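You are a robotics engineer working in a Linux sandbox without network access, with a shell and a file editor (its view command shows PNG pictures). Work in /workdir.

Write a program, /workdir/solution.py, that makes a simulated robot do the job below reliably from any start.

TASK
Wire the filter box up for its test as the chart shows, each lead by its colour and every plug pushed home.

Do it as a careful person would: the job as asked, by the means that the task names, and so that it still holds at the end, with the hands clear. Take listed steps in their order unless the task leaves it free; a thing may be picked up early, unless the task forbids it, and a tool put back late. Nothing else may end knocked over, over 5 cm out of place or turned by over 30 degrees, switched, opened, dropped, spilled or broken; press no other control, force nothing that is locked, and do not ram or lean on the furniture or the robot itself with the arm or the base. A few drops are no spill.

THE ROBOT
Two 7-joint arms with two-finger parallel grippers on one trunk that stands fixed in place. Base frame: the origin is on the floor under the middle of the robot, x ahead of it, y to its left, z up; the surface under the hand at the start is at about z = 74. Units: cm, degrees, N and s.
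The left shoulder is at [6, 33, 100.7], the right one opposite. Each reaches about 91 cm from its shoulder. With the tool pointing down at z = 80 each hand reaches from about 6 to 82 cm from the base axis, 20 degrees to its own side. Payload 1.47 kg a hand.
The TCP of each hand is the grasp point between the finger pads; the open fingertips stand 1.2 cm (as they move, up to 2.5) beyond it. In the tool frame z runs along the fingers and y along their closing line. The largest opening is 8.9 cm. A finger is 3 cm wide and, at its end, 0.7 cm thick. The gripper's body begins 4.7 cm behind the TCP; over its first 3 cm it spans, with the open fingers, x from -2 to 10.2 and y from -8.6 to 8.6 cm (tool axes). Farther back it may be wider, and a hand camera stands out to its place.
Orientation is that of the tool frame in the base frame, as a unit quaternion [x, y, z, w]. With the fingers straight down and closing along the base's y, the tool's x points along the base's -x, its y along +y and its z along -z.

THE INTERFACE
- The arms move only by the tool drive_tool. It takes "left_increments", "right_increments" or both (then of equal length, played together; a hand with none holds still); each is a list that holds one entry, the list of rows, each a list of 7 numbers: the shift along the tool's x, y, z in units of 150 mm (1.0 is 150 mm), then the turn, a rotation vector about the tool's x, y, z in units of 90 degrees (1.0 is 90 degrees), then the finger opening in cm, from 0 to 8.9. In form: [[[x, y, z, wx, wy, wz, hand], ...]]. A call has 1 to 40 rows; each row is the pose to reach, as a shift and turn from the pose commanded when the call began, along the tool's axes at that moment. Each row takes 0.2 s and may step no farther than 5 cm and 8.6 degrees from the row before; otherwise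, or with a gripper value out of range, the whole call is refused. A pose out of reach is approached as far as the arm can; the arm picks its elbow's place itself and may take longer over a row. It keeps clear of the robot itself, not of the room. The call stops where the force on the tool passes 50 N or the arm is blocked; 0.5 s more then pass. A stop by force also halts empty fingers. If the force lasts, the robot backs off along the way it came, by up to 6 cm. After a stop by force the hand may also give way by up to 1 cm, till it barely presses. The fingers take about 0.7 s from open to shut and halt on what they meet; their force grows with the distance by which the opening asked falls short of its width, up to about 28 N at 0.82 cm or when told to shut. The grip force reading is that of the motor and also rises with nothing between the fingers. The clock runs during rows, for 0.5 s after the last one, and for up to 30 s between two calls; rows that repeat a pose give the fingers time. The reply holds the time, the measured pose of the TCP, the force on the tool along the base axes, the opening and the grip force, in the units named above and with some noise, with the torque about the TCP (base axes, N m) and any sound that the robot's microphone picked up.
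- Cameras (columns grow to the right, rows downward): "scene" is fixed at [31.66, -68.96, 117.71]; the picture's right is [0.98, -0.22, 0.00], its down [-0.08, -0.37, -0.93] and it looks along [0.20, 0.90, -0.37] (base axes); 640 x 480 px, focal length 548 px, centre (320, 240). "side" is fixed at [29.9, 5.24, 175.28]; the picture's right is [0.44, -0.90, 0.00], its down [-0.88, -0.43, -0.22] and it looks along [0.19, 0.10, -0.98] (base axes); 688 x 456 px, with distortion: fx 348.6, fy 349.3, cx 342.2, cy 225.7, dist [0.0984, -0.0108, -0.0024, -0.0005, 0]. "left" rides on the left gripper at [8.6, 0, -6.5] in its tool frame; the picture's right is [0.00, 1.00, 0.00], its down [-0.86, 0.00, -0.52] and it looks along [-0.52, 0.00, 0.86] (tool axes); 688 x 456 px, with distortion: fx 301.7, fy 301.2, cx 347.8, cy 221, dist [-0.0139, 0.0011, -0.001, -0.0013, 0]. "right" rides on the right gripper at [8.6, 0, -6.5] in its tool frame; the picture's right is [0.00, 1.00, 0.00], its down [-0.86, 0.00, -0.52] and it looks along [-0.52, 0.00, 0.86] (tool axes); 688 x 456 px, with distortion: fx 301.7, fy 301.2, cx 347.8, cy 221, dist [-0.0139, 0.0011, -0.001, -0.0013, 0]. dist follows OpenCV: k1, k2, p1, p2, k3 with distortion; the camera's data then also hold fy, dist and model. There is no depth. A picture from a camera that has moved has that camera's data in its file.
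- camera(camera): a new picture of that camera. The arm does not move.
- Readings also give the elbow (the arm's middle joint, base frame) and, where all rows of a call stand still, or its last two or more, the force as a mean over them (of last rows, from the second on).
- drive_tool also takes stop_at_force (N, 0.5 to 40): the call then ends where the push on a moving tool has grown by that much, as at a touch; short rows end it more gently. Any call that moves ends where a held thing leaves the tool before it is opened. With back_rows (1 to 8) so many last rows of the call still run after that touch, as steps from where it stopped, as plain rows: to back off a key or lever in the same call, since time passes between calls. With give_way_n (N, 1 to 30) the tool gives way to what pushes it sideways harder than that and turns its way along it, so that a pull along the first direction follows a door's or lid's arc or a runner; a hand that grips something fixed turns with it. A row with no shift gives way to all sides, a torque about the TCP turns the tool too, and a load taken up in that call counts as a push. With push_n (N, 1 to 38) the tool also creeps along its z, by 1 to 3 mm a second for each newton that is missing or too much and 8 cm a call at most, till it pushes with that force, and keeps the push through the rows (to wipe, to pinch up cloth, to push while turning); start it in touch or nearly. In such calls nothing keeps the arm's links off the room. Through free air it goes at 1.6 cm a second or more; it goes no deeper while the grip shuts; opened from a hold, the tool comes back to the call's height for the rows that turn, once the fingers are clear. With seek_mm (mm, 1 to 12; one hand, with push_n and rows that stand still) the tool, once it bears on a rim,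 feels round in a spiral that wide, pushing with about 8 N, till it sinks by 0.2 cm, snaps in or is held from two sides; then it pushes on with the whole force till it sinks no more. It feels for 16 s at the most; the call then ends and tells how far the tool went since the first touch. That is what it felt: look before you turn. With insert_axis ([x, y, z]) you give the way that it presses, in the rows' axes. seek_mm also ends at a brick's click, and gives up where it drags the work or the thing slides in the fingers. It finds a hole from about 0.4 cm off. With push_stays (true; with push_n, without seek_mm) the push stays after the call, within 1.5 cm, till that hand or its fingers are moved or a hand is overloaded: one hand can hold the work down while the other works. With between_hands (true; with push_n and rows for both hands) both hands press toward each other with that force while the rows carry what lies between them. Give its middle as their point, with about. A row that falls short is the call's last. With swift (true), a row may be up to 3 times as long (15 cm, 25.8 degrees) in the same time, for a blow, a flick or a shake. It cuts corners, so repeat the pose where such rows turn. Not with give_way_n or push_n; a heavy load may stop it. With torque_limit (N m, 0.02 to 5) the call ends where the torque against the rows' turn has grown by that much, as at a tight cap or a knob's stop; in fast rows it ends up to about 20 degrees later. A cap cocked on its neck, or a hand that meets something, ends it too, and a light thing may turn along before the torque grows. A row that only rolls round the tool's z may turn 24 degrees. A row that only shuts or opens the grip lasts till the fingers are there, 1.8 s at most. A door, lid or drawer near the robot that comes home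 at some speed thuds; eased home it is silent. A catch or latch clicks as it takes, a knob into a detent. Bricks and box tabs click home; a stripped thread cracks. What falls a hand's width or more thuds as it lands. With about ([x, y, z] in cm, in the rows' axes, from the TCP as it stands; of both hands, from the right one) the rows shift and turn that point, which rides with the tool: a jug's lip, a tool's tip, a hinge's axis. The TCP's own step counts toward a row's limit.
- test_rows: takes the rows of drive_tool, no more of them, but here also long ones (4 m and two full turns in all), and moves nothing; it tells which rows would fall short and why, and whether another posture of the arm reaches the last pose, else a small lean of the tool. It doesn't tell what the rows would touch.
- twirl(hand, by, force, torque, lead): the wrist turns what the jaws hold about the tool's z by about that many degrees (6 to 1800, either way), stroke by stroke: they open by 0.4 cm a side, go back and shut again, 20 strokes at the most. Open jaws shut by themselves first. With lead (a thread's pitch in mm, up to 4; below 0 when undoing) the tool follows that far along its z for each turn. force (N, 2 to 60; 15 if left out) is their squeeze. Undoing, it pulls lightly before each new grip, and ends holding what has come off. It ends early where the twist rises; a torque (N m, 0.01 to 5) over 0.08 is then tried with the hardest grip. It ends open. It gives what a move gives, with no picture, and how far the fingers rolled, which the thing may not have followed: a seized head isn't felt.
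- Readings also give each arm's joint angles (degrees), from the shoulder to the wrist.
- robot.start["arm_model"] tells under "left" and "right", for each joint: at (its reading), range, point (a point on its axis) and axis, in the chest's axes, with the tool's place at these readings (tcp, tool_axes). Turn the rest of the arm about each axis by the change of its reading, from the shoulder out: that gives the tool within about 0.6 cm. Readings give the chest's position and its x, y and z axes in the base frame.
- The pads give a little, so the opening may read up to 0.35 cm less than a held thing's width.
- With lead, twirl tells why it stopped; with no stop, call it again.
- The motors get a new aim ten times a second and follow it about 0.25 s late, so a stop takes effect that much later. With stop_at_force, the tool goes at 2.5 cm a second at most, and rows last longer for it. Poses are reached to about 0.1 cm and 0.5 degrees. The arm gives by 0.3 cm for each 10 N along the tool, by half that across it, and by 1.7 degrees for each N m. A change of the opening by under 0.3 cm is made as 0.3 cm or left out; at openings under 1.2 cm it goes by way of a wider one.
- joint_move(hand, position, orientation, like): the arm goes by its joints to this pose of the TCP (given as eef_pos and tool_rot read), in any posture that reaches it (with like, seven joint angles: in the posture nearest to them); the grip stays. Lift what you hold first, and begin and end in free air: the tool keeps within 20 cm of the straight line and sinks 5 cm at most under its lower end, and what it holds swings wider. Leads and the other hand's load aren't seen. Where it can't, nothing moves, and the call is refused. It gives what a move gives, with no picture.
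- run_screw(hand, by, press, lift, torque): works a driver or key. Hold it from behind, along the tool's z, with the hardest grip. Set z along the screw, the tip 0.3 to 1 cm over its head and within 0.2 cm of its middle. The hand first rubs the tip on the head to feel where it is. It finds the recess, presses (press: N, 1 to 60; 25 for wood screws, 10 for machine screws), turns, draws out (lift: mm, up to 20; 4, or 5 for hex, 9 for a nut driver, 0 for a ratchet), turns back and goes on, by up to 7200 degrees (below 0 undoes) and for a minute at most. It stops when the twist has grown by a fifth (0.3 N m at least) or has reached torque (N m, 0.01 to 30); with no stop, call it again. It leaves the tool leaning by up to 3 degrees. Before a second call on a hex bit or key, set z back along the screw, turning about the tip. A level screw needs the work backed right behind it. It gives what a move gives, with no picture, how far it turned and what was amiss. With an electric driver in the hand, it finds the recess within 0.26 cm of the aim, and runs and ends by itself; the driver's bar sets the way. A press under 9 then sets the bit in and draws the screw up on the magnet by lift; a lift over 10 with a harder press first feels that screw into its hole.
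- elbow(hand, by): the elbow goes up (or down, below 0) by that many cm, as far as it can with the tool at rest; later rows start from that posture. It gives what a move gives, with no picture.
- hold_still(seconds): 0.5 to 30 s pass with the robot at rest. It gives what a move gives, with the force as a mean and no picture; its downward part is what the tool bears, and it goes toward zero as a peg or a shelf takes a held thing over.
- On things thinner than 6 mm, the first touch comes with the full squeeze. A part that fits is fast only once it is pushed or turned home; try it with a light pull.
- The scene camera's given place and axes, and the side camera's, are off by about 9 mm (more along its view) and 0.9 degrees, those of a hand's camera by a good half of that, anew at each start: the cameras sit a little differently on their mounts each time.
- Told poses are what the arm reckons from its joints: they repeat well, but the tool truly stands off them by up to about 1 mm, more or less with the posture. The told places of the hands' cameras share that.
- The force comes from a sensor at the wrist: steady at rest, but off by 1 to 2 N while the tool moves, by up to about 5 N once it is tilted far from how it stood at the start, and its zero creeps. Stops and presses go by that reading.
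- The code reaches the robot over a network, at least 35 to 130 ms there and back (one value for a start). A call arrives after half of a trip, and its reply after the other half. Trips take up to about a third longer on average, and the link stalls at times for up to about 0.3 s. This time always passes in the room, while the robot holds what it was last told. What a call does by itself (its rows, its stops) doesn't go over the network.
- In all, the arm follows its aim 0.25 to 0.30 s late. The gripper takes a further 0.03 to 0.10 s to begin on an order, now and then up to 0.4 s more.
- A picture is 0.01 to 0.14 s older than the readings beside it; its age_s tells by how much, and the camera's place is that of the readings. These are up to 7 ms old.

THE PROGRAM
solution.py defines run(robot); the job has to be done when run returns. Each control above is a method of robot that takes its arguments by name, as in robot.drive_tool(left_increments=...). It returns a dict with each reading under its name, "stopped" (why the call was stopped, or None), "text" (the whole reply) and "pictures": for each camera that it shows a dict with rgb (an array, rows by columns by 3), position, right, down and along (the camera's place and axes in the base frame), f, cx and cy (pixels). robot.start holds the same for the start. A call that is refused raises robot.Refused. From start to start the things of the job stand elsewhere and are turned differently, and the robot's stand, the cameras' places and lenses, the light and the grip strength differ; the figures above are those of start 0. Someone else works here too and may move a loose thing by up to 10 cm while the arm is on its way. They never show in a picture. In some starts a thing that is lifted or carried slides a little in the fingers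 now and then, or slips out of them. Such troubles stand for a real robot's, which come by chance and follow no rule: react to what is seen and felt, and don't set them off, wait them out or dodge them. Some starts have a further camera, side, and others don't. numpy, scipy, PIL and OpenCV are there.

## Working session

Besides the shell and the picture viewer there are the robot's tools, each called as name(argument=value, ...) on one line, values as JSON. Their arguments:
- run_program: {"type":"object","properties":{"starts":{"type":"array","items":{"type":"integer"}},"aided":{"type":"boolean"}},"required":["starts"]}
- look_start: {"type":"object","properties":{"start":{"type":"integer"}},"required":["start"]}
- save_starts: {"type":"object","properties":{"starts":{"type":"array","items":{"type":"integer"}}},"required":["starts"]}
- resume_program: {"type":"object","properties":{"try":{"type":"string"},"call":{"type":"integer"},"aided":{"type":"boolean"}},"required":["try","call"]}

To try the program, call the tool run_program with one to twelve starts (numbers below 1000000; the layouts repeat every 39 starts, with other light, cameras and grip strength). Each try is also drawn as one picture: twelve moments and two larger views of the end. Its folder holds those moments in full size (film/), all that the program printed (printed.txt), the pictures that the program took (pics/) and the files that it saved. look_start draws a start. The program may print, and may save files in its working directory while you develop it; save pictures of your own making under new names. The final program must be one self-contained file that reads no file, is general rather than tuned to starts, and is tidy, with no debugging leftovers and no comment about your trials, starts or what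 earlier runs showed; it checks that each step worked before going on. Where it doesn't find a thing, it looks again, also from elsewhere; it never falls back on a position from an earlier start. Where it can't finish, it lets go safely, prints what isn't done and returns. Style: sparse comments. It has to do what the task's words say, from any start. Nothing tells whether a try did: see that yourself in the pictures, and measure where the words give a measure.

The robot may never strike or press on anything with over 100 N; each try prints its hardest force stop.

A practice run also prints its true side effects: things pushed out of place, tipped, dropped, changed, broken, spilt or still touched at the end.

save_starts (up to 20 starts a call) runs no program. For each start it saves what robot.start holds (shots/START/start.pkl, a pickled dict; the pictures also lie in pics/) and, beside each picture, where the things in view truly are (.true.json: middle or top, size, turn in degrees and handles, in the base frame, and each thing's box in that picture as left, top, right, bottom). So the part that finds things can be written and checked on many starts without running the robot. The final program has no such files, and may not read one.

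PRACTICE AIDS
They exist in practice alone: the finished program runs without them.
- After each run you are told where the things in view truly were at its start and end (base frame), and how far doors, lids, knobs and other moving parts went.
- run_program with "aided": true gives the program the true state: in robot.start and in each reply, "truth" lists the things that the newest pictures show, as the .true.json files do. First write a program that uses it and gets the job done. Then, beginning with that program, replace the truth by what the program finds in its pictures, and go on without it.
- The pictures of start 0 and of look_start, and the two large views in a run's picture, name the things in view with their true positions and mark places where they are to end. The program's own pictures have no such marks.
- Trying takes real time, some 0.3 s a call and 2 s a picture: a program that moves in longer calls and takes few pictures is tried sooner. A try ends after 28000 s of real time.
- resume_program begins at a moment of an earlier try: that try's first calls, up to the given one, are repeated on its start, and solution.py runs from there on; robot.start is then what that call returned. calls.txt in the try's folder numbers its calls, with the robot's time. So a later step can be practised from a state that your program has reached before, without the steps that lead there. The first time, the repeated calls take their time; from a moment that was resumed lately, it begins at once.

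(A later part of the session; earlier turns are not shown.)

run_program(starts=[2,9,11,16,17,20,22,26], aided=true)

```text
start 2: the program ran to its end; ended at 334 s after 192 calls; force stops 0; side effects: none; picture: runs/017_start2/film.png
truly, at the start (base frame, cm): red lead middle [34.4, 35.1, 74.3]; red plug middle [43.1, 44.3, 74.7], turned -60.0 degrees; red plug middle [46.6, 38.0, 74.7], turned -60.0 degrees; yellow lead middle [26.6, 23.7, 74.3]; yellow plug middle [39.0, 25.2, 74.7], turned -95.0 degrees; yellow plug middle [38.8, 20.5, 74.7], turned -96.0 degrees; green lead middle [31.7, -2.5, 74.4]; green plug middle [42.6, 4.5, 74.7], turned -73.0 degrees; green plug middle [44.6, -2.3, 74.7], turned -75.0 degrees; blue lead middle [33.4, -10.0, 74.4]; blue plug middle [45.8, -9.0, 74.7], turned -100.0 degrees; blue plug middle [45.4, -15.4, 74.7], turned -101.0 degrees; oscilloscope middle [57.6, 6.0, 80.7], turned -90.0 degrees; signal generator middle [57.5, -12.5, 78.7], turned -90.0 degrees; power unit middle [58.0, 36.5, 78.2], turned -90.0 degrees; filter box middle [58.0, 24.0, 77.7], turned -90.0 degrees
truly, at the end (base frame, cm): red lead middle [38.7, 32.2, 76.0]; red plug middle [50.6, 36.5, 78.2], turned -90.0 degrees; red plug middle [50.7, 28.8, 78.2], turned -90.0 degrees; yellow lead middle [38.9, 17.3, 75.9]; yellow plug middle [50.9, 24.0, 78.2], turned -90.0 degrees; yellow plug middle [50.8, 11.6, 78.2], turned -90.0 degrees; green lead middle [40.7, 5.3, 76.5]; green plug middle [50.9, 19.2, 78.2], turned -90.0 degrees; green plug middle [50.9, -8.5, 78.2], turned -90.0 degrees; blue lead middle [39.1, -7.4, 76.0]; blue plug middle [50.8, 0.4, 78.2], turned -90.0 degrees; blue plug middle [50.9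, -15.5, 78.2], turned -90.0 degrees; signal generator middle [57.6, -12.5, 78.7], turned -90.0 degrees; filter box middle [58.1, 24.0, 77.7], turned -90.0 degrees; oscilloscope middle [57.6, 6.0, 80.7], turned -90.0 degrees; power unit middle [58.0, 36.5, 78.2], turned -90.0 degrees
END {'==': 8, 'seek': 1}

start 9: the program ran to its end; ended at 374 s after 223 calls; force stops 0; side effects: none; picture: runs/017_start9/film.png
truly, at the start (base frame, cm): red lead middle [37.0, 29.0, 74.3]; red plug middle [48.9, 33.5, 74.7], turned -86.0 degrees; red plug middle [49.4, 26.4, 74.7], turned -86.0 degrees; yellow lead middle [32.2, 13.0, 74.4]; yellow plug middle [43.1, 20.7, 74.7], turned -69.0 degrees; yellow plug middle [44.5, 13.9, 74.7], turned -70.0 degrees; green lead middle [34.0, 5.5, 74.4]; green plug middle [46.7, 7.5, 74.7], turned -97.0 degrees; green plug middle [45.9, 0.3, 74.7], turned -99.0 degrees; blue lead middle [24.9, -10.3, 74.0]; blue plug middle [37.7, -10.3, 74.7], turned -106.0 degrees; blue plug middle [35.7, -17.2, 74.7], turned -106.0 degrees; oscilloscope middle [62.6, 1.0, 80.7], turned -90.0 degrees; signal generator middle [62.5, -17.5, 78.7], turned -90.0 degrees; power unit middle [60.9, 33.5, 78.2], turned -77.0 degrees; filter box middle [63.0, 19.0, 77.7], turned -90.0 degrees
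truly, at the end (base frame, cm): red lead middle [42.9, 26.2, 76.1]; red plug middle [53.7, 31.7, 78.2], turned -77.0 degrees; red plug middle [55.7, 23.8, 78.2], turned -90.0 degrees; yellow lead middle [43.8, 12.6, 76.1]; yellow plug middle [55.9, 19.0, 78.2], turned -90.0 degrees; yellow plug middle [55.8, 6.6, 78.2], turned -90.0 degrees; green lead middle [45.8, 0.1, 76.2]; green plug middle [55.9, 14.2, 78.2], turned -89.0 degrees; green plug middle [55.9, -13.5, 78.2], turned -90.0 degrees; blue lead middle [44.1, -12.8, 75.9]; blue plug middle [55.8, -4.6, 78.2], turned -90.0 degrees; blue plug middle [55.9, -20.5, 78.2], turned -90.0 degrees; power unit middle [60.9, 33.5, 78.2], turned -77.0 degrees; signal generator middle [62.6, -17.5, 78.7], turned -90.0 degrees; filter box middle [63.1, 19.0, 77.7], turned -90.0 degrees; oscilloscope middle [62.6, 1.0, 80.7], turned -90.0 degrees
END {'==': 9, 'drag ': 3, 'regrip': 2, 'seek': 1}

start 11: the program ran to its end; ended at 439 s after 271 calls; force stops 0; side effects: none; picture: runs/017_start11/film.png
truly, at the start (base frame, cm): red lead middle [36.1, 16.4, 74.4]; red plug middle [49.0, 19.1, 74.7], turned -94.0 degrees; red plug middle [47.5, 12.3, 74.7], turned -91.0 degrees; yellow lead middle [33.3, 8.1, 74.4]; yellow plug middle [45.4, 8.1, 74.7], turned -108.0 degrees; yellow plug middle [45.0, 1.4, 74.7], turned -104.0 degrees; green lead middle [32.3, -23.2, 74.3]; green plug middle [40.8, -13.4, 74.7], turned -57.0 degrees; green plug middle [44.7, -19.5, 74.7], turned -57.0 degrees; blue lead middle [38.1, -36.4, 74.3]; blue plug middle [49.7, -30.7, 74.7], turned -80.0 degrees; blue plug middle [50.9, -37.8, 74.7], turned -80.0 degrees; power unit middle [63.0, 16.5,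 78.2], turned -90.0 degrees; oscilloscope middle [62.5, -14.0, 80.7], turned -90.0 degrees; filter box middle [63.0, 4.0, 77.7], turned -90.0 degrees; signal generator middle [62.5, -32.5, 78.7], turned -90.0 degrees
truly, at the end (base frame, cm): red lead middle [45.3, 8.4, 76.1]; red plug middle [55.6, 16.5, 78.3], turned -89.0 degrees; red plug middle [55.4, 8.7, 78.2], turned -87.0 degrees; yellow lead middle [43.9, -1.9, 76.0]; yellow plug middle [55.9, 4.0, 78.2], turned -90.0 degrees; yellow plug middle [55.9, -8.4, 78.2], turned -90.0 degrees; green lead middle [45.8, -14.7, 76.2]; green plug middle [55.9, -0.8, 78.2], turned -89.0 degrees; green plug middle [55.9, -28.4, 78.2], turned -91.0 degrees; blue lead middle [44.0, -27.5, 76.1]; blue plug middle [55.9, -19.6, 78.2], turned -90.0 degrees; blue plug middle [55.8, -35.4, 78.2], turned -90.0 degrees; signal generator middle [62.6, -32.5, 78.7], turned -90.0 degrees; filter box middle [63.1, 4.0, 77.7], turned -90.0 degrees; oscilloscope middle [62.6, -14.0, 80.7], turned -90.0 degrees; power unit middle [63.0, 16.5, 78.2], turned -90.0 degrees
END {'==': 10, 'drag ': 3, 'regrip': 1, 'seek': 2}

start 16: the program ran to its end; ended at 337 s after 193 calls; force stops 0; side effects: none; picture: runs/017_start16/film.png
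truly, at the start (base frame, cm): red lead middle [48.1, 22.8, 74.3]; red plug middle [60.6, 25.0, 74.7], turned -97.0 degrees; red plug middle [59.8, 17.9, 74.7], turned -97.0 degrees; yellow lead middle [43.7, 5.0, 74.3]; yellow plug middle [54.5, 12.1, 74.7], turned -73.0 degrees; yellow plug middle [56.6, 5.2, 74.7], turned -74.0 degrees; green lead middle [45.8, -1.1, 74.5]; green plug middle [58.2, -4.5, 74.7], turned -121.0 degrees; green plug middle [54.5, -10.7, 74.7], turned -121.0 degrees; blue lead middle [37.2, -23.2, 74.2]; blue plug middle [49.7, -20.1, 74.7], turned -93.0 degrees; blue plug middle [49.4, -27.3, 74.7], turned -93.0 degrees; power unit middle [72.0, 28.0, 78.2], turned -81.0 degrees; filter box middle [73.0, 14.0, 77.7], turned -90.0 degrees; oscilloscope middle [72.5, -4.0, 80.7], turned -90.0 degrees
truly, at the end (base frame, cm): red lead middle [53.3, 22.0, 76.3]; red plug middle [64.6, 26.8, 78.3], turned -81.0 degrees; red plug middle [65.6, 18.8, 78.2], turned -90.0 degrees; yellow lead middle [53.9, 7.9, 76.0]; yellow plug middle [65.9, 14.0, 78.2], turned -90.0 degrees; yellow plug middle [65.8, 1.6, 78.2], turned -90.0 degrees; green lead middle [55.7, -4.5, 76.2]; green plug middle [65.9, 9.2, 78.2], turned -90.0 degrees; green plug middle [65.6, -18.9, 78.2], turned -95.0 degrees; blue lead middle [53.7, -17.3, 76.1]; blue plug middle [65.9, -9.6, 78.2], turned -90.0 degrees; blue plug middle [65.0, -25.9, 78.2], turned -95.0 degrees; signal generator middle [72.0, -23.5, 78.7], turned -95.0 degrees; filter box middle [73.1, 14.0, 77.7], turned -90.0 degrees; power unit middle [72.0, 28.0, 78.2], turned -81.0 degrees; oscilloscope middle [72.6, -4.0, 80.7], turned -90.0 degrees
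END {'==': 8, 'seek': 3}

start 17: the program ran to its end; ended at 420 s after 233 calls; force stops 0; side effects: none; picture: runs/017_start17/film.png
truly, at the start (base frame, cm): red lead middle [44.4, 17.4, 74.3]; red plug middle [56.0, 22.6, 74.7], turned -82.0 degrees; red plug middle [57.0, 15.5, 74.7], turned -82.0 degrees; yellow lead middle [39.1, 5.7, 74.3]; yellow plug middle [50.9, 10.9, 74.7], turned -82.0 degrees; yellow plug middle [51.9, 3.8, 74.7], turned -82.0 degrees; green lead middle [41.4, -9.7, 74.4]; green plug middle [53.7, -7.0, 74.7], turned -90.0 degrees; green plug middle [53.8, -14.2, 74.7], turned -90.0 degrees; blue lead middle [32.7, -8.3, 74.2]; blue plug middle [45.6, -8.1, 74.7], turned -105.0 degrees; blue plug middle [43.7, -15.0, 74.7], turned -105.0 degrees; power unit middle [67.4, 27.2, 78.2], turned -86.0 degrees; filter box middle [68.0, 14.0, 77.7], turned -90.0 degrees; oscilloscope middle [67.5, -4.0, 80.7], turned -90.0 degrees
truly, at the end (base frame, cm): red lead middle [48.5, 21.9, 76.2]; red plug middle [60.1, 26.7, 78.3], turned -86.0 degrees; red plug middle [60.7, 18.8, 78.2], turned -90.0 degrees; yellow lead middle [48.9, 7.7, 76.0]; yellow plug middle [60.9, 14.0, 78.2], turned -90.0 degrees; yellow plug middle [60.9, 1.6, 78.2], turned -90.0 degrees; green lead middle [50.8, -4.5, 76.2]; green plug middle [60.9, 9.2, 78.2], turned -90.0 degrees; green plug middle [60.9, -18.5, 78.2], turned -90.0 degrees; blue lead middle [49.1, -17.7, 76.0]; blue plug middle [60.9, -9.6, 78.2], turned -90.0 degrees; blue plug middle [60.9, -25.5, 78.2], turned -90.0 degrees; signal generator middle [67.6, -22.5, 78.7], turned -90.0 degrees; filter box middle [68.1, 14.0, 77.7], turned -90.0 degrees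; power unit middle [67.5, 27.2, 78.2], turned -86.0 degrees; oscilloscope middle [67.6, -4.0, 80.7], turned -90.0 degrees
END {'==': 9, 'drag ': 1, 'regrip': 2, 'seek': 1}

start 20: the program ran to its end; ended at 338 s after 201 calls; force stops 0; side effects: none; picture: runs/017_start20/film.png
truly, at the start (base frame, cm): red lead middle [38.1, 38.4, 74.3]; red plug middle [50.7, 39.6, 74.7], turned -101.0 degrees; red plug middle [49.3, 32.5, 74.7], turned -101.0 degrees; yellow lead middle [38.0, 17.0, 74.5]; yellow plug middle [47.5, 25.7, 74.7], turned -63.0 degrees; yellow plug middle [50.7, 19.3, 74.7], turned -63.0 degrees; green lead middle [33.8, 10.2, 74.3]; green plug middle [46.1, 6.3, 74.7], turned -124.0 degrees; green plug middle [42.1, 0.3, 74.7], turned -124.0 degrees; blue lead middle [27.5, -4.2, 74.2]; blue plug middle [39.8, -8.0, 74.7], turned -124.0 degrees; blue plug middle [35.8, -14.0, 74.7], turned -124.0 degrees; oscilloscope middle [62.6, 6.0, 80.7], turned -90.0 degrees; signal generator middle [62.5, -12.5, 78.7], turned -90.0 degrees; power unit middle [61.2, 37.1, 78.2], turned -92.0 degrees; filter box middle [63.0, 24.0, 77.7], turned -90.0 degrees
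truly, at the end (base frame, cm): red lead middle [42.9, 32.1, 76.2]; red plug middle [53.8, 37.3, 78.3], turned -92.0 degrees; red plug middle [55.7, 28.8, 78.2], turned -90.0 degrees; yellow lead middle [43.9, 17.3, 76.0]; yellow plug middle [55.9, 24.0, 78.2], turned -90.0 degrees; yellow plug middle [55.8, 11.6, 78.2], turned -90.0 degrees; green lead middle [45.7, 5.4, 76.5]; green plug middle [55.9, 19.2, 78.2], turned -90.0 degrees; green plug middle [55.9, -8.5, 78.2], turned -90.0 degrees; blue lead middle [44.0, -7.6, 76.0]; blue plug middle [55.8, 0.4, 78.2], turned -90.0 degrees; blue plug middle [55.8, -15.5, 78.2], turned -90.0 degrees; power unit middle [61.2, 37.1, 78.2], turned -92.0 degrees; signal generator middle [62.6, -12.5, 78.7], turned -90.0 degrees; filter box middle [63.1, 24.0, 77.7], turned -90.0 degrees; oscilloscope middle [62.6, 6.0, 80.7], turned -90.0 degrees
END {'==': 8, 'drag ': 1, 'regrip': 1, 'seek': 3}

start 22: the program ran to its end; ended at 346 s after 200 calls; force stops 0; side effects: none; picture: runs/017_start22/film.png
truly, at the start (base frame, cm): red lead middle [40.7, 5.1, 74.3]; red plug middle [52.7, 9.2, 74.7], turned -88.0 degrees; red plug middle [53.0, 2.0, 74.7], turned -88.0 degrees; yellow lead middle [47.2, -0.3, 74.4]; yellow plug middle [59.9, 2.3, 74.7], turned -96.0 degrees; yellow plug middle [59.2, -4.8, 74.7], turned -97.0 degrees; green lead middle [44.3, -17.7, 74.5]; green plug middle [56.3, -12.4, 74.7], turned -79.0 degrees; green plug middle [56.8, -18.6, 74.7], turned -79.0 degrees; blue lead middle [46.1, -23.5, 74.3]; blue plug middle [59.0, -23.7, 74.7], turned -106.0 degrees; blue plug middle [56.9, -30.4, 74.7], turned -106.0 degrees
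truly, at the end (base frame, cm): red lead middle [53.8, 15.7, 76.1]; red plug middle [65.4, 21.6, 78.1], turned -86.0 degrees; red plug middle [65.7, 13.8, 78.2], turned -90.0 degrees; yellow lead middle [54.2, 4.9, 76.0]; yellow plug middle [65.9, 9.0, 78.2], turned -90.0 degrees; yellow plug middle [65.9, -3.4, 78.2], turned -91.0 degrees; green lead middle [55.8, -9.6, 76.1]; green plug middle [65.9, 4.2, 78.2], turned -90.0 degrees; green plug middle [65.9, -23.5, 78.2], turned -90.0 degrees; blue lead middle [54.0, -22.4, 76.1]; blue plug middle [65.8, -14.6, 78.2], turned -90.0 degrees; blue plug middle [65.8, -30.5, 78.2], turned -90.0 degrees; signal generator middle [72.6, -27.5, 78.7], turned -90.0 degrees; filter box middle [73.1, 9.0, 77.7], turned -90.0 degrees; oscilloscope middle [72.6, -9.0, 80.7], turned -90.0 degrees; power unit middle [72.8, 22.2, 78.2], turned -86.0 degrees
END {'==': 8, 'seek': 1}

start 26: the program ran to its end; ended at 384 s after 209 calls; force stops 0; side effects: none; picture: runs/017_start26/film.png
truly, at the start (base frame, cm): red lead middle [43.3, 27.0, 74.3]; red plug middle [55.0, 22.0, 74.7], turned -130.0 degrees; red plug middle [50.4, 16.5, 74.7], turned -130.0 degrees; yellow lead middle [39.2, 10.0, 74.3]; yellow plug middle [52.0, 11.6, 74.7], turned -99.0 degrees; yellow plug middle [50.8, 4.5, 74.7], turned -99.0 degrees; green lead middle [40.5, -11.9, 74.4]; green plug middle [50.9, -4.1, 74.7], turned -69.0 degrees; green plug middle [53.3, -10.8, 74.7], turned -70.0 degrees; blue lead middle [37.8, -15.0, 74.4]; blue plug middle [49.3, -20.5, 74.7], turned -134.0 degrees; blue plug middle [44.5, -26.1, 74.7], turned -128.0 degrees; power unit middle [68.0, 26.5, 78.2], turned -90.0 degrees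; signal generator middle [67.5, -22.5, 78.7], turned -90.0 degrees; oscilloscope middle [67.5, -4.0, 80.7], turned -90.0 degrees; filter box middle [68.0, 14.0, 77.7], turned -90.0 degrees
truly, at the end (base frame, cm): red lead middle [48.7, 22.5, 76.1]; red plug middle [60.7, 26.5, 78.2], turned -90.0 degrees; red plug middle [60.7, 18.8, 78.2], turned -90.0 degrees; yellow lead middle [48.8, 8.0, 76.0]; yellow plug middle [60.9, 14.0, 78.2], turned -90.0 degrees; yellow plug middle [60.8, 1.6, 78.2], turned -90.0 degrees; green lead middle [50.7, -4.7, 76.5]; green plug middle [60.9, 9.2, 78.2], turned -90.0 degrees; green plug middle [60.9, -18.5, 78.2], turned -90.0 degrees; blue lead middle [49.0, -17.4, 76.0]; blue plug middle [60.8, -9.6, 78.2], turned -90.0 degrees; blue plug middle [60.8, -25.5, 78.2], turned -90.0 degrees; signal generator middle [67.6, -22.5, 78.7], turned -90.0 degrees; filter box middle [68.1, 14.0, 77.7], turned -90.0 degrees; oscilloscope middle [67.6, -4.0, 80.7], turned -90.0 degrees; power unit middle [68.1, 26.5, 78.2], turned -90.0 degrees
END {'==': 8, 'drag ': 1, 'regrip': 1, 'seek': 1}
```

```bash
cd /workdir; ls; ls runs | tail -30; wc -l src/*.py; cat src/g_job.py
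```

```text
__pycache__
dev
pics
runs
shots
solution.py
src
start0
tmp
010_start13
011_start0
012_start0
013_start0
013_start1
013_start2
013_start3
014_start2
014_start3
014_start5
014_start6
014_start7
014_start8
015_start10
015_start11
015_start12
015_start14
015_start15
015_start2
015_start8
015_start9
016_start2
017_start11
017_start16
017_start17
017_start2
017_start20
017_start22
017_start26
017_start9
   46 src/a_head.py
  113 src/b_view.py
  175 src/c_box.py
  146 src/d_plug.py
   55 src/dz_lead.py
  231 src/e_arm.py
  110 src/f_grip.py
  662 src/g_job.py
 1538 total
# ---------------------------------------------------------------- the job

WALL_FROM_FILTER = 45.0
HANDS_APART = 28.0
STAND_OFF = 5.0
LEAD_LENGTH = 41.0
ROUNDS = 20


def cable_curve(a, b):
    """A likely top view of a lead between two plugs."""
    t = np.linspace(0, 1, 40)[:, None]
    for handle in np.arange(2.0, 40.0):
        p, q, r, s = a.at(-3.8), a.at(-3.8 - handle), b.at(-3.8 - handle), b.at(-3.8)
        curve = ((1 - t) ** 3 * p + 3 * t * (1 - t) ** 2 * q + 3 * t * t * (1 - t) * r + t ** 3 * s)[:, :2]
        if np.linalg.norm(np.diff(curve, axis=0), axis=1).sum() > LEAD_LENGTH:
            break
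    return curve


class Job:
    def __init__(self, robot):
        readings = dict(robot.start)
        self.hands = {name: Hand(robot, name, readings) for name in ('left', 'right')}
        self.left, self.right = self.hands['left'], self.hands['right']
        self.left.arm.elbow_room = max(readings['left_elbow'][1], self.left.arm.point[0, 1])
        self.bench = BENCH_GUESS
        self.boxes, self.chart = {}, {}
        self.seated, self.unsure = set(), set()
        self.loose = {colour: [] for colour in HUES}
        self.failures, self.precedence = Counter(), Counter()
        self.missed, self.awkward = [], set()
        self.active = self.right

    # ---- where things are

    @property
    def panel_x(self):
        return np.median([box.front[0] for box in self.boxes.values()])

    def socket(self, key):
        return self.boxes[key[0]].socket(key[1])

    def home(self, key):
        return Plug(self.chart[key], self.socket(key), frame(self.boxes[key[0]].yaw))

    def open_sockets(self, colour=None):
        return [key for key, wanted in self.chart.items() if key not in self.seated and colour in (None, wanted)]

    def free_labels(self, name):
        return [label for label in KINDS[name].sockets if (name, label) not in self.seated]

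    def overlook(self, y, back=17.0, tilt=3.0):
        return Pose(np.array([self.panel_x - back, y, self.bench + TRAVEL_HEIGHT]), tool_axes(0, tilt))

    def make_room(self, hand, poses):
        """Move the other hand aside if it is near these poses."""
        other = self.left if hand is self.right else self.right
        nearest = max(other.side * pose.position[1] for pose in [hand.pose, *poses])
        if other.side * other.pose.position[1] - nearest < HANDS_APART:
            y = other.side * (nearest + HANDS_APART + 6)
            x = other.pose.position[0]
            if self.boxes:
                x = max(self.panel_x - 15, 42)
            if 'filter' in self.boxes:
                y = min(y, self.wall - 15)
            if not any(other.travel(Pose(np.array([x, y, other.high]), tool_axes(other.side * yaw, 5)))
                       for yaw in (10, 30)):
                raise Trouble('the %s hand cannot make room' % other.name)

    def view_from(self, hand, pose, **options):
        if hand is self.right and 'filter' in self.boxes and pose.position[1] > self.wall - 15 - HANDS_APART + 1:
            return None
        self.make_room(hand, [pose])
        return hand.look() if hand.travel(pose, **options) else None

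    # ---- getting to know the bench

    def search_boxes(self, view):
        for name in ('scope', 'filter', 'generator', 'supply'):
            if name in self.boxes:
                continue
            if name != 'supply':
                centre = np.array([view.place[0] + 36, view.place[1], self.bench + SOCKET_HEIGHT])
                box = find_box(view, name, centre, 42, 120, self.boxes.values())
            else:
                box = 'filter' in self.boxes and find_box(view, name, self.boxes['filter'].front + [-3, 18, 0],
                                                          24, 22, self.boxes.values())
            if box:
                self.boxes[name] = box
                note('found', name, box.front.round(1), round(box.yaw))  #D
        if 'filter' in self.boxes:
            self.wall = self.boxes['filter'].front[1] + WALL_FROM_FILTER
            self.left.arm.elbow_room = self.wall - 13.5

    def find_boxes(self):
        y = min(self.right.pose.position[1], self.left.pose.position[1] - HANDS_APART - 1)
        for x, aside, z, tilt in ((36, 0, 26, 17), (44, 8, 22, 20), (33, -8, 22, 22), (42, 16, 26, 12)):
            pose = Pose(np.array([x, y + aside, self.bench + z]), tool_axes(0, tilt))
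            view = self.view_from(self.right, pose, opening=8.9)
            if view:
                self.search_boxes(view)
            if len(set(self.boxes) - {'supply'}) == 3:
                break
        for back, aside, tilt in ((14, 5, 12), (16, 10, 20), (12, 0, 8), (22, 14, 16)):
            if len(self.boxes) == len(KINDS) or 'filter' not in self.boxes:
                break
            view = self.view_from(self.left, self.overlook(self.boxes['filter'].front[1] + aside, back, tilt), opening=8.9)
            if view:
                self.search_boxes(view)
        if len(self.boxes) < len(KINDS):
            raise Trouble('not found: ' + ', '.join(set(KINDS) - set(self.boxes)))

    def calibrate_cameras(self):
        views = []
        front = min(box.front[0] for box in self.boxes.values())
        middles = self.boxes['filter'].front[1] + 1, self.boxes['generator'].socket('OUT')[1] + 2
        for hand, middle in zip((self.left, self.right), middles):
            stands = ((0, 10, 0, 13, 22), (0, 20, 0, 13, 13), (32, 20, 0, 13, 12), (-4, 8, -10, 11, 14),
                      (0, 36, 0, 11, 11), (5, 16, 15, 13, 12))
            for k, (yaw, tilt, roll, back, height) in enumerate(stands):
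                pose = Pose(np.array([front - back, middle - hand.side * yaw / 5, self.bench + height]),
                            tool_axes(hand.side * yaw, tilt, hand.side * roll))
                view = self.view_from(hand, pose, opening=8.9, direct=k > 0)
                if view:
                    views.append((hand.name, view))
        mounts = {name: hand.mount for name, hand in self.hands.items()}
        for window in (6.0, 2.5):
            sightings = [(hand, view, name, label, pixel) for hand, view in views for name, box in self.boxes.items()
                         for label, pixel in ring_pixels(view, box, box.kind.sockets, window).items()]
            misses = calibrate(sightings, self.boxes, mounts)
            calibrate([s for s, miss in zip(sightings, misses) if miss < 3], self.boxes, mounts)
        self.bench = self.boxes['filter'].front[2] - SOCKET_HEIGHT
        for name, hand in self.hands.items():
            own = [view for side, view in views if side == name]
            if len({s[1] for s, miss in zip(sightings, misses) if s[0] == name and miss < 2}) < 4:
                raise Trouble('the %s camera sees too few sockets' % name)
            strip = grid(np.array([front - 10, hand.pose.position[1], self.bench]), heading(90), heading(0), 40, 14, 0.5)
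            hand.white = np.median(np.concatenate([view.sample(view.rgb, strip)[view.shows(strip)] for view in own]), 0)
            hand.mount, hand.high = mounts[name], self.bench + TRAVEL_HEIGHT
        supply = self.boxes['supply']
        supply.yaw = np.median([panel_yaw(view, supply, supply.front, 0, 30) for _, view in views[:5]])
        note('cal', len(sightings), np.percentile(misses, [50, 90, 100]).round(2), mounts, self.bench, self.left.white, self.right.white)  #D
        note_boxes(self)  #D

    def find_chart(self):
        middle = self.boxes['filter'].front[1] - 7
        for hand, back, aside, height, tilt in ((self.right, 14, -2, 38, 40), (self.right, 8, -4, 36, 36),
                                                (self.left, 12, 2, 36, 40), (self.left, 18, -2, 40, 44)):
            pose = Pose(np.array([self.panel_x - back, middle + aside, self.bench + height]), tool_axes(0, tilt))
            view = self.view_from(hand, pose, opening=8.9)
            self.chart = view and read_chart(view, self.boxes)
            note('chart', self.chart)  #D
            if self.chart:
                return
        self.chart = {}
        raise Trouble('the chart could not be read')

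    def hidden(self, view):
        return view.covered([box.corners(0.3) for box in self.boxes.values()]
                            + [self.home(key).part(BODY * 1.25) for key in self.seated])

    def note_plugs(self, view, centre, depth, width, least=0.75):
        """Bring the list of loose plugs up to date with an area of a picture."""
        hidden = self.hidden(view)
        centre = np.r_[centre[:2], self.bench + PLUG_HALF]
        for colour in HUES:
            wanted = len(self.open_sockets(colour))
            found = find_plugs(view, colour, centre, depth, width, hidden, least) if wanted else []
            found = [plug for plug in found if self.on_bench(plug.middle)]
            found.sort(key=lambda plug: -plug.match)
            for plug in self.loose[colour]:
                if any(np.linalg.norm(plug.middle - other.middle) < 2 for other in found):
                    continue
                within = np.all(np.abs(plug.middle - centre)[:2] < [depth / 2, width / 2])
                if within and view.sees(plug.part(BODY), 20):
                    plug = fit_plug([view], plug, (0.5, 0.5, 0, 8, 0))
                if plug.match > 0.55:
                    found.append(plug)
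            self.loose[colour] = found[:wanted]
        note_loose(self)  #D

    def on_bench(self, point):
        return (min(box.distance(point) for box in self.boxes.values()) > 0.5
                and self.boxes['generator'].front[1] - 30 < point[1] < self.wall)

    def in_sight(self, view, key):
        """Whether a socket, with or without a plug in it, shows well in a picture."""
        points = self.socket(key) + BODY * 1.2 @ frame(self.boxes[key[0]].yaw).T
        return abs(points[0, 1] - view.place[1]) < 24 and view.sees(points)

    def follow_boxes(self, view):
        """Find again a box that has neither its free sockets nor its plugs where they were."""
        for name, box in self.boxes.items():
            free = self.free_labels(name)
            expected = [label for label in free if self.in_sight(view, (name, label))]
            if len(ring_pixels(view, box, expected, 1.2)) == len(expected):
                continue
            homes = [self.home(key) for key in self.chart if key[0] == name and self.in_sight(view, key)]
            if any(fit_plug([view], home, (0.8, 0.3, 0.1, 0, 0)).match > 0.65 for home in homes):
                continue
            others = [other for other in self.boxes.values() if other is not box]
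            found = find_box(view, name, box.front, 24, box.kind.width + 20, others, free)
            note('lost box', name, expected, found and found.front)  #D
            if found and measure_box(view, found, free) and np.linalg.norm(found.front - box.front) > 0.6:
                box.front, box.yaw = found.front, found.yaw
                note('BOX MOVED')  #D
                note_boxes(self, name)  #D

    def note_sockets(self, view):
        """Check in a picture which plugs stand in their sockets."""
        for key in self.chart:
            box, home = self.boxes[key[0]], self.home(key)
            if not self.in_sight(view, key):
                continue
            if key[1] in ring_pixels(view, box, [key[1]], 1.2):
                if key in self.seated:  #D
                    note('GONE', key)  #D
                self.seated.discard(key)
                self.unsure.discard(key)
                continue
            seen = fit_plug([view], home, (0.8, 0.3, 0.1, 0, 0))
            gap, aside, _ = (home.face - seen.face) @ home.axes
            note_socket(key, key in self.seated, seen.match, gap, aside)  #D
            if seen.match > 0.65 and abs(aside) < 0.8 and gap < 2 and (key not in self.seated or gap > 0.7):
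                self.unsure.add(key)

    def take_stock(self, hand, pose, least=0.75):
        view = self.view_from(hand, pose, opening=max(OPEN, hand.opening))
        if view:
            self.follow_boxes(view)
            self.note_sockets(view)
            self.note_plugs(view, np.array([self.panel_x - 17, view.place[1]]), 34, 64, least)
        return view

    def survey(self, thorough=False):
        filter_y = self.boxes['filter'].front[1]
        places = [(self.right, -30, 17), (self.left, 4, 17)]
        if thorough:
            places += [(self.left, 18, 22), (self.left, -8, 10), (self.left, -6, 25),
                       (self.right, -20, 10), (self.right, -42, 14), (self.right, -26, 25)]
        for k, (hand, aside, back) in enumerate(places):
            self.take_stock(hand, self.overlook(filter_y + aside, back), 0.75 if k < 2 else 0.62)
            if k and (self.unsure or self.all_found()):
                return

    def all_found(self):
        return all(len(self.loose[colour]) == len(self.open_sockets(colour)) for colour in HUES)

    # ---- choosing

    def study_leads(self):
        """Where leads cross, the upper end goes first, which undoes a twist; linked ends go before the free ones."""
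        filter_y = self.boxes['filter'].front[1]
        views = [self.take_stock(hand, self.overlook(filter_y + aside, back, tilt))
                 for hand, aside in ((self.right, -28), (self.left, 2)) for back, tilt in ((21, -18), (17, 3))]
        if not self.all_found():
            self.survey(thorough=True)
        keys = dict(self.pairs())
        for upper, lower, linked in crossed_ends([view for view in views if view], self.loose, self.bench):
            note('crossed', keys[upper], keys[lower], linked)  #D
            self.precedence[keys[upper], keys[lower]] = 4.0 if linked else 0.4
            for plug in self.loose[upper.colour] + self.loose[lower.colour]:
                if linked and plug not in (upper, lower):
                    self.precedence[keys[lower], keys[plug]] += 1.0

    def pairs(self):
        """Each loose plug with its socket, such that a lead's ends do not cross."""
        pairs = []
        for colour, plugs in self.loose.items():
            keys = sorted(self.open_sockets(colour), key=lambda key: self.socket(key)[1])
            if len(plugs) == 1 and keys:
                keys = [min(keys, key=lambda key: abs(self.socket(key)[1] - plugs[0].middle[1]))]
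            pairs += zip(sorted(plugs, key=lambda plug: plug.at(-6)[1]), keys)
        return pairs

    def ranked(self):
< truncated lines 327-416 >
...ip.firm and grip.cost < 0.5 for grip in self.best_grips(around)):
            hover = hand.pose
            for aside in (-8, 8):
                place = np.array([min(seen.middle[0] + 3, self.panel_x - 3), seen.middle[1] + aside, self.bench + 19])
                views.append(self.view_from(hand, Pose(place, tool_axes(np.clip(seen.yaw, -15, 15), 0))))
            if not hand.travel(hover, route[1:]):
                return None
            views = [view for view in views if view]
            solid = fit_plug([view for view in views if view.sees(seen.part(BODY))], seen, (1, 1, 1, 10, 15))
            note_plug('solid', solid)  #D
            if solid.match > 0.7 and len(views) > 1:
                self.loose[plug.colour][self.loose[plug.colour].index(seen)] = seen = solid
            around = self.surroundings(seen, views)
        return around

    def close_on(self, hand, grip):
        """Lower the fingers to a grip and shut them; tells whether they hold something."""
        start = shifted(grip.pose, -6 * grip.pose.axes[:, 2])
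        hand.move(start, opening=grip.opening)
        hand.move(grip.pose, step=0.45, stop_at_force=6)
        note('down', (hand.pose.position - grip.pose.position).round(2), hand.force)  #D
        if hand.near(grip.pose, 0.3):
            hand.stay(3, opening=0.0)
            if hand.width > 0.12:
                return True
            hand.stay(2, opening=grip.opening)
        hand.move(start, step=1.5)
        return False

    @staticmethod
    def between_fingers(hand, plug, behind):
        """That plug brought into line with the fingers, its face that far ahead of their middle."""
        position, axes = hand.pose
        yaw = np.degrees(np.arctan2(-axes[0, 1], axes[1, 1]))
        face = position + FINGER_REACH * axes[:, 2] + behind * heading(yaw)
        return Plug(plug.colour, np.r_[face[:2], plug.face[2]], frame(yaw, plug.pitch))

    def sight_grip(self, hand, plug, behind, spread):
        """Where the gripped plug is in the tool's frame, or None if the grip is not one to plug in with."""
        expected = self.between_fingers(hand, plug, behind)
        seen = fit_plug([hand.look()], expected, spread, held=True)
        held = self.in_tool(hand, seen)
        note_plug('shut w%.2f %s' % (hand.width, held.face.round(2)), seen)  #D
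        behind += (seen.face - expected.face) @ expected.axes[:, 0]
        if abs(hand.width - 2 * PLUG_HALF) > 0.2 or seen.match < 0.45 or not (1.6 < behind < 2.9 and -22 < seen.pitch < 9):
            return None
        if seen.match > 0.75:
            # A gripped plug is midway between the fingers, which shows the camera's remaining error.
            hand.mount = hand.mount - [0.7 * held.face[1], 0, 0, 0, 0, 0]
        return held

    def shift_clear(self, hand, around, grip, key, turn):
        """Take the gripped plug to an open place on the bench; from under a cable it is slid, not lifted."""
        lift = (2.2 if around.open_above() else 0.2) * UP
        for shift in around.shifts(grip, self.socket(key) - 11 * heading(0)):
            moved = Plug(around.plug.colour, around.plug.face + shift, frame(around.plug.yaw + turn))
            pose = Pose(hand.pose.position + shift, frame(turn) @ hand.pose.axes)
            room = min(box.distance(np.array([moved.face, moved.at(-4)])).min() for box in self.boxes.values())
            if room > 2.5 and moved.middle[0] > self.panel_x - 25 and self.clear_of_boxes(pose):
                hand.move(shifted(hand.pose, lift), shifted(pose, lift), step=0.5, stop_at_force=7)
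                note('drag', shift.round(1), lift[2], turn, hand.force)  #D
                self.lower(hand, pose.position[2])
                return

    @staticmethod
    def lower(hand, z):
        hand.move(shifted(hand.pose, (z - hand.pose.position[2]) * UP), step=0.45, stop_at_force=5)

    def regrip(self, hand, colour, behind):
        """Shift the fingers, loosened round a plug on the bench, to a firm grip; returns as sight_grip does."""
        flat = Plug(colour, (self.bench + PLUG_HALF) * UP, frame(0))
        for _ in range(3):
            hand.stay(2, opening=OPEN)
            view = hand.look()
            guesses = [self.between_fingers(hand, flat, behind + slid) for slid in (0, -1.2, 1.2)]
            seen = max((fit_plug([view], guess, (1.0, 0.5, 0, 15, 0), held=True) for guess in guesses),
                       key=lambda plug: plug.match)
            ahead, aside, _ = (seen.face - guesses[0].face) @ guesses[0].axes
            note_plug('regrip %.1f %.1f' % (behind + ahead, aside), seen)  #D
            yaw = guesses[0].yaw + np.clip(wrap(seen.yaw - guesses[0].yaw), -15, 15)
            pose = tip_pose(seen.at(-GRIP_BEHIND_FACE), tool_axes(yaw))
            if seen.match < 0.6 or abs(aside) > 1.6 or not -1.5 < behind + ahead < 7 or not self.clear_of_boxes(pose):
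                return None
            hand.move(pose, step=0.4, stop_at_force=6)
            hand.stay(3, opening=0.0)
            behind = GRIP_BEHIND_FACE + (pose.position - hand.pose.position) @ heading(yaw)
            held = self.sight_grip(hand, flat, behind, (1.0, 0.3, 0, 0, 5))
            if held:
                return held
        return None

    @staticmethod
    def in_tool(hand, plug):
        position, axes = hand.pose
        return Plug(plug.colour, (plug.face - position) @ axes, axes.T @ plug.axes, plug.match)

    @staticmethod
    def in_room(hand, held):
        position, axes = hand.pose
        return Plug(held.colour, position + axes @ held.face, axes @ held.axes, held.match)

    def check_hold(self, hand, held, view):
        """The plug's place in the fingers as the picture shows it."""
        seen = fit_plug([view], self.in_room(hand, held), (0, 0.3, 0.4, 0, 6), held=True)
        note_plug('held %s' % (self.in_tool(hand, seen).face - held.face).round(2), seen)  #D
        return self.in_tool(hand, seen) if seen.match > 0.4 else held

    # ---- plugging in

    def holding_pose(self, held, face, yaw):
        """The tool's pose that puts the held plug's face there, pointing level along yaw."""
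        natural = np.degrees(np.arctan2(held.axes[2, 0], -held.axes[0, 0]))
        axes = tool_axes(yaw, np.clip(natural, TILT - 3, TILT + 17))
        tip = held.at(pin_length(held.colour))
        return Pose(face + pin_length(held.colour) * heading(yaw) - axes @ tip, axes)

    def carry(self, hand, pose):
        """Take the held plug to a pose, over the seated ones; gives up where its lead pulls or something is met."""
        level = self.bench + SOCKET_HEIGHT + 5
        done = hand.move(raised(hand.pose, level), raised(pose, level), pose, step=1.5, stop_at_force=7)
        note('carry', done, hand.force, hand.width)  #D
        return done and hand.width > PLUG_HALF

    def sight_socket(self, view, key):
        """Correct a box's place by its socket's hole, seen between the fingers."""
        box, socket = self.boxes[key[0]], self.socket(key)
        holes = find_rings(view, box.kind, socket, box.yaw, 1.3, 1.2, step=0.04, radius=0.48, least=0.75)
        if not holes:
            note('no hole')  #D
            return False
        ahead, aside, _ = (view.hit(holes[0][1], socket[2]) - socket) @ frame(box.yaw)
        note('hole %.2f %.2f score %.2f' % (ahead, aside, holes[0][0]))  #D
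        box.front += aside * heading(box.yaw + 90) + (ahead - np.clip(ahead, -0.15, 0.15)) * heading(box.yaw)
        return True

    def insert(self, hand, held, key):
        """Carry the held plug to its socket and push it home; tells whether it snapped in."""
        box, label = self.boxes[key[0]], key[1]

        def before(gap, up=0.0):
            return self.holding_pose(held, box.socket(label) - gap * heading(box.yaw) + up * UP, box.yaw)

        for attempt in range(4):
            if not hand.near(before(STAND_OFF), 0.6) and not self.carry(hand, before(STAND_OFF)):
                return False
            view = hand.look()
            held = self.check_hold(hand, held, view)
            if self.sight_socket(view, key):
                if self.push(hand, before(0), heading(box.yaw), pin_length(held.colour), attempt):
                    box.front += (self.in_room(hand, held).face - box.socket(label)) * [1, 1, 0]
                    return True
                hand.move(shifted(hand.pose, -3.0 * heading(box.yaw)), step=0.5)
                hand.move(before(STAND_OFF))
            elif self.carry(hand, before(STAND_OFF, 9)):
                view = hand.look()
                self.follow_boxes(view)
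                measure_box(view, box, self.free_labels(box.name))
                note('high look')  #D
                note_boxes(self, box.name)  #D
            if hand.width < PLUG_HALF:
                break
        return False

    def push(self, hand, seat, ahead, pin, attempt):
        def depth():
            return (hand.pose.position - seat.position) @ ahead + pin

        def off():  #D
            return ((hand.pose.position - seat.position) @ np.array([ahead, np.cross(UP, ahead), UP]).T).round(2)  #D

        hand.move(shifted(seat, -(pin + 0.6) * ahead), step=0.5, stop_at_force=8)
        hand.heard, rest = '', hand.force
        free = hand.move(shifted(seat, -(pin - 0.45) * ahead), step=0.12, stop_at_force=5)
        note('mouth', free, round(depth(), 2), off(), (hand.force - rest).round(1))  #D
        if hand.width > PLUG_HALF and (attempt or not free and depth() < 0.3):
            hand.stay(3, push_n=18, seek_mm=6, insert_axis=(ahead @ hand.pose.axes).tolist())
            note('seek', round(depth(), 2), off(), (hand.force - rest).round(1), hand.heard)  #D
        if hand.width > PLUG_HALF and 'snap' not in hand.heard:
            hand.move(shifted(hand.pose, (pin - depth() + 3.5) * ahead), step=0.15, stop_at_force=24)
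            note('push', round(depth(), 2), off(), (hand.force - rest).round(1), hand.heard)  #D
        return 'snap' in hand.heard

    def put_back(self, hand, pose):
        self.carry(hand, shifted(pose, 2.5 * UP))
        self.lower(hand, pose.position[2])
        note('put back', (hand.pose.position - pose.position).round(2))  #D

    @staticmethod
    def let_go(hand):
        hand.stay(2, opening=float(np.clip(hand.width + 1.2, OPEN, 8.9)))
        hand.move(shifted(hand.pose, -6.5 * hand.pose.axes[:, 2]), step=2.0)

    def press_home(self, key):
        """Grip a plug that stands in its socket and push it the rest of the way."""
        seat = self.seat_pose(key, 0.7)
        grip = Grip(0, seat, self.boxes[key[0]].yaw, OPEN, GRIP_BEHIND_FACE, True, True)
        route = self.route(grip)
        hand = self.active = self.choose_hand(route) or self.active
        self.make_room(hand, route)
        self.seated.discard(key)
        if not hand.travel(route[0], route[1:], opening=OPEN):
            return
        home = self.home(key)
        seen = fit_plug([hand.look()], home, (0.8, 0.3, 0.1, 0, 0))
        gap = (home.face - seen.face) @ home.axes[:, 0]
        note_plug('press gap %.2f' % gap, seen)  #D
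        grip = grip._replace(pose=shifted(self.seat_pose(key, 0.3), (seen.face - home.face) * [1, 1, 0]))
        if seen.match > 0.5 and self.close_on(hand, grip):
            hand.heard, start = '', hand.pose
            if abs(hand.width - 2 * PLUG_HALF) < 0.2:
                hand.move(shifted(start, (gap + 3) * home.axes[:, 0]), step=0.15, stop_at_force=24)
                note('pressed', (hand.pose.position - start.position).round(2), hand.heard)  #D
                if 'snap' in hand.heard or gap < 0.35:
                    self.seated.add(key)
            self.let_go(hand)

    def connect(self, plug, key):
        """One try at a plug: into its socket or, if it lies badly, out into the open."""
        grips = self.best_grips(self.surroundings(plug, []))
        choices = ((self.choose_hand(self.route(grip, goal)), grip, goal) for goal in (key, None) for grip in grips[:4])
        hand, grip, goal = next((choice for choice in choices if choice[0]), (None, None, None))
        if hand is None:
            return False
        self.active = hand
        note('==', key, plug.colour, plug.face.round(1), round(plug.yaw), hand.name, goal)  #D
        around = self.inspect(hand, plug, self.route(grip, goal))
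        if around is None:
            return False
        for grip in self.best_grips(around):
            if hand.arm.path_cost(hand.joints[None], [hand.pose, *self.route(grip)])[0] < 6:
                break
        else:
            return False
        note_grip(around, grip)  #D
        if not self.close_on(hand, grip):
            self.missed.append(grip)
            return False
        held = None
        if grip.firm and goal and key not in self.awkward:
            held = self.sight_grip(hand, around.plug, grip.behind, (0, 0.3, 0.3, 0, 5))
        if held is None:
            self.awkward.discard(key)
            self.missed.append(grip)
            self.shift_clear(hand, around, grip, key, 0 if goal else -np.clip(grip.yaw, -35, 35))
            if goal and grip.clean and 0.12 < hand.width < 2 * PLUG_HALF + 0.3:
                held = self.regrip(hand, plug.colour, grip.behind)
        taken = hand.pose
        if held and self.insert(hand, held, key):
            self.seated.add(key)
            self.loose[plug.colour].remove(around.plug)
        elif held and hand.width > PLUG_HALF:
            self.awkward.add(key)
            self.put_back(hand, taken)
        self.let_go(hand)
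        return key in self.seated

    def wire(self):
        self.study_leads()
        for _ in range(ROUNDS):
            aside = 0
            if self.unsure:
                self.press_home(self.unsure.pop())
            elif self.pairs():
                plug, key = self.ranked()[0]
                if not self.connect(plug, key):
                    self.failures[key] += 1
                    aside = plug.middle[1] + (0, 0, 7, -7)[self.failures[key] % 4] - self.active.pose.position[1]
                    note('NOT YET', key)  #D
            else:
                self.survey(thorough=bool(self.open_sockets()))
                if not self.unsure and not self.open_sockets():
                    return
                continue
            self.take_stock(self.active, self.overlook(self.active.pose.position[1] + aside))

    def withdraw(self):
        for hand in self.hands.values():
            if hand.opening < PLUG_HALF:
                self.lower(hand, self.bench + PLUG_HALF + FINGER_REACH)
                self.let_go(hand)
            hand.move(raised(hand.pose, hand.high))


def run(robot):
    job = Job(robot)
    try:
        job.find_boxes()
        job.calibrate_cameras()
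        job.find_chart()
        job.wire()
    except (Trouble, robot.Refused) as trouble:
        print('Stopped:', trouble)
    job.withdraw()
    missing = ['%s %s' % key for key in job.open_sockets()] if job.chart else ['all']
    if missing:
        print('Not plugged in:', ', '.join(missing))
```

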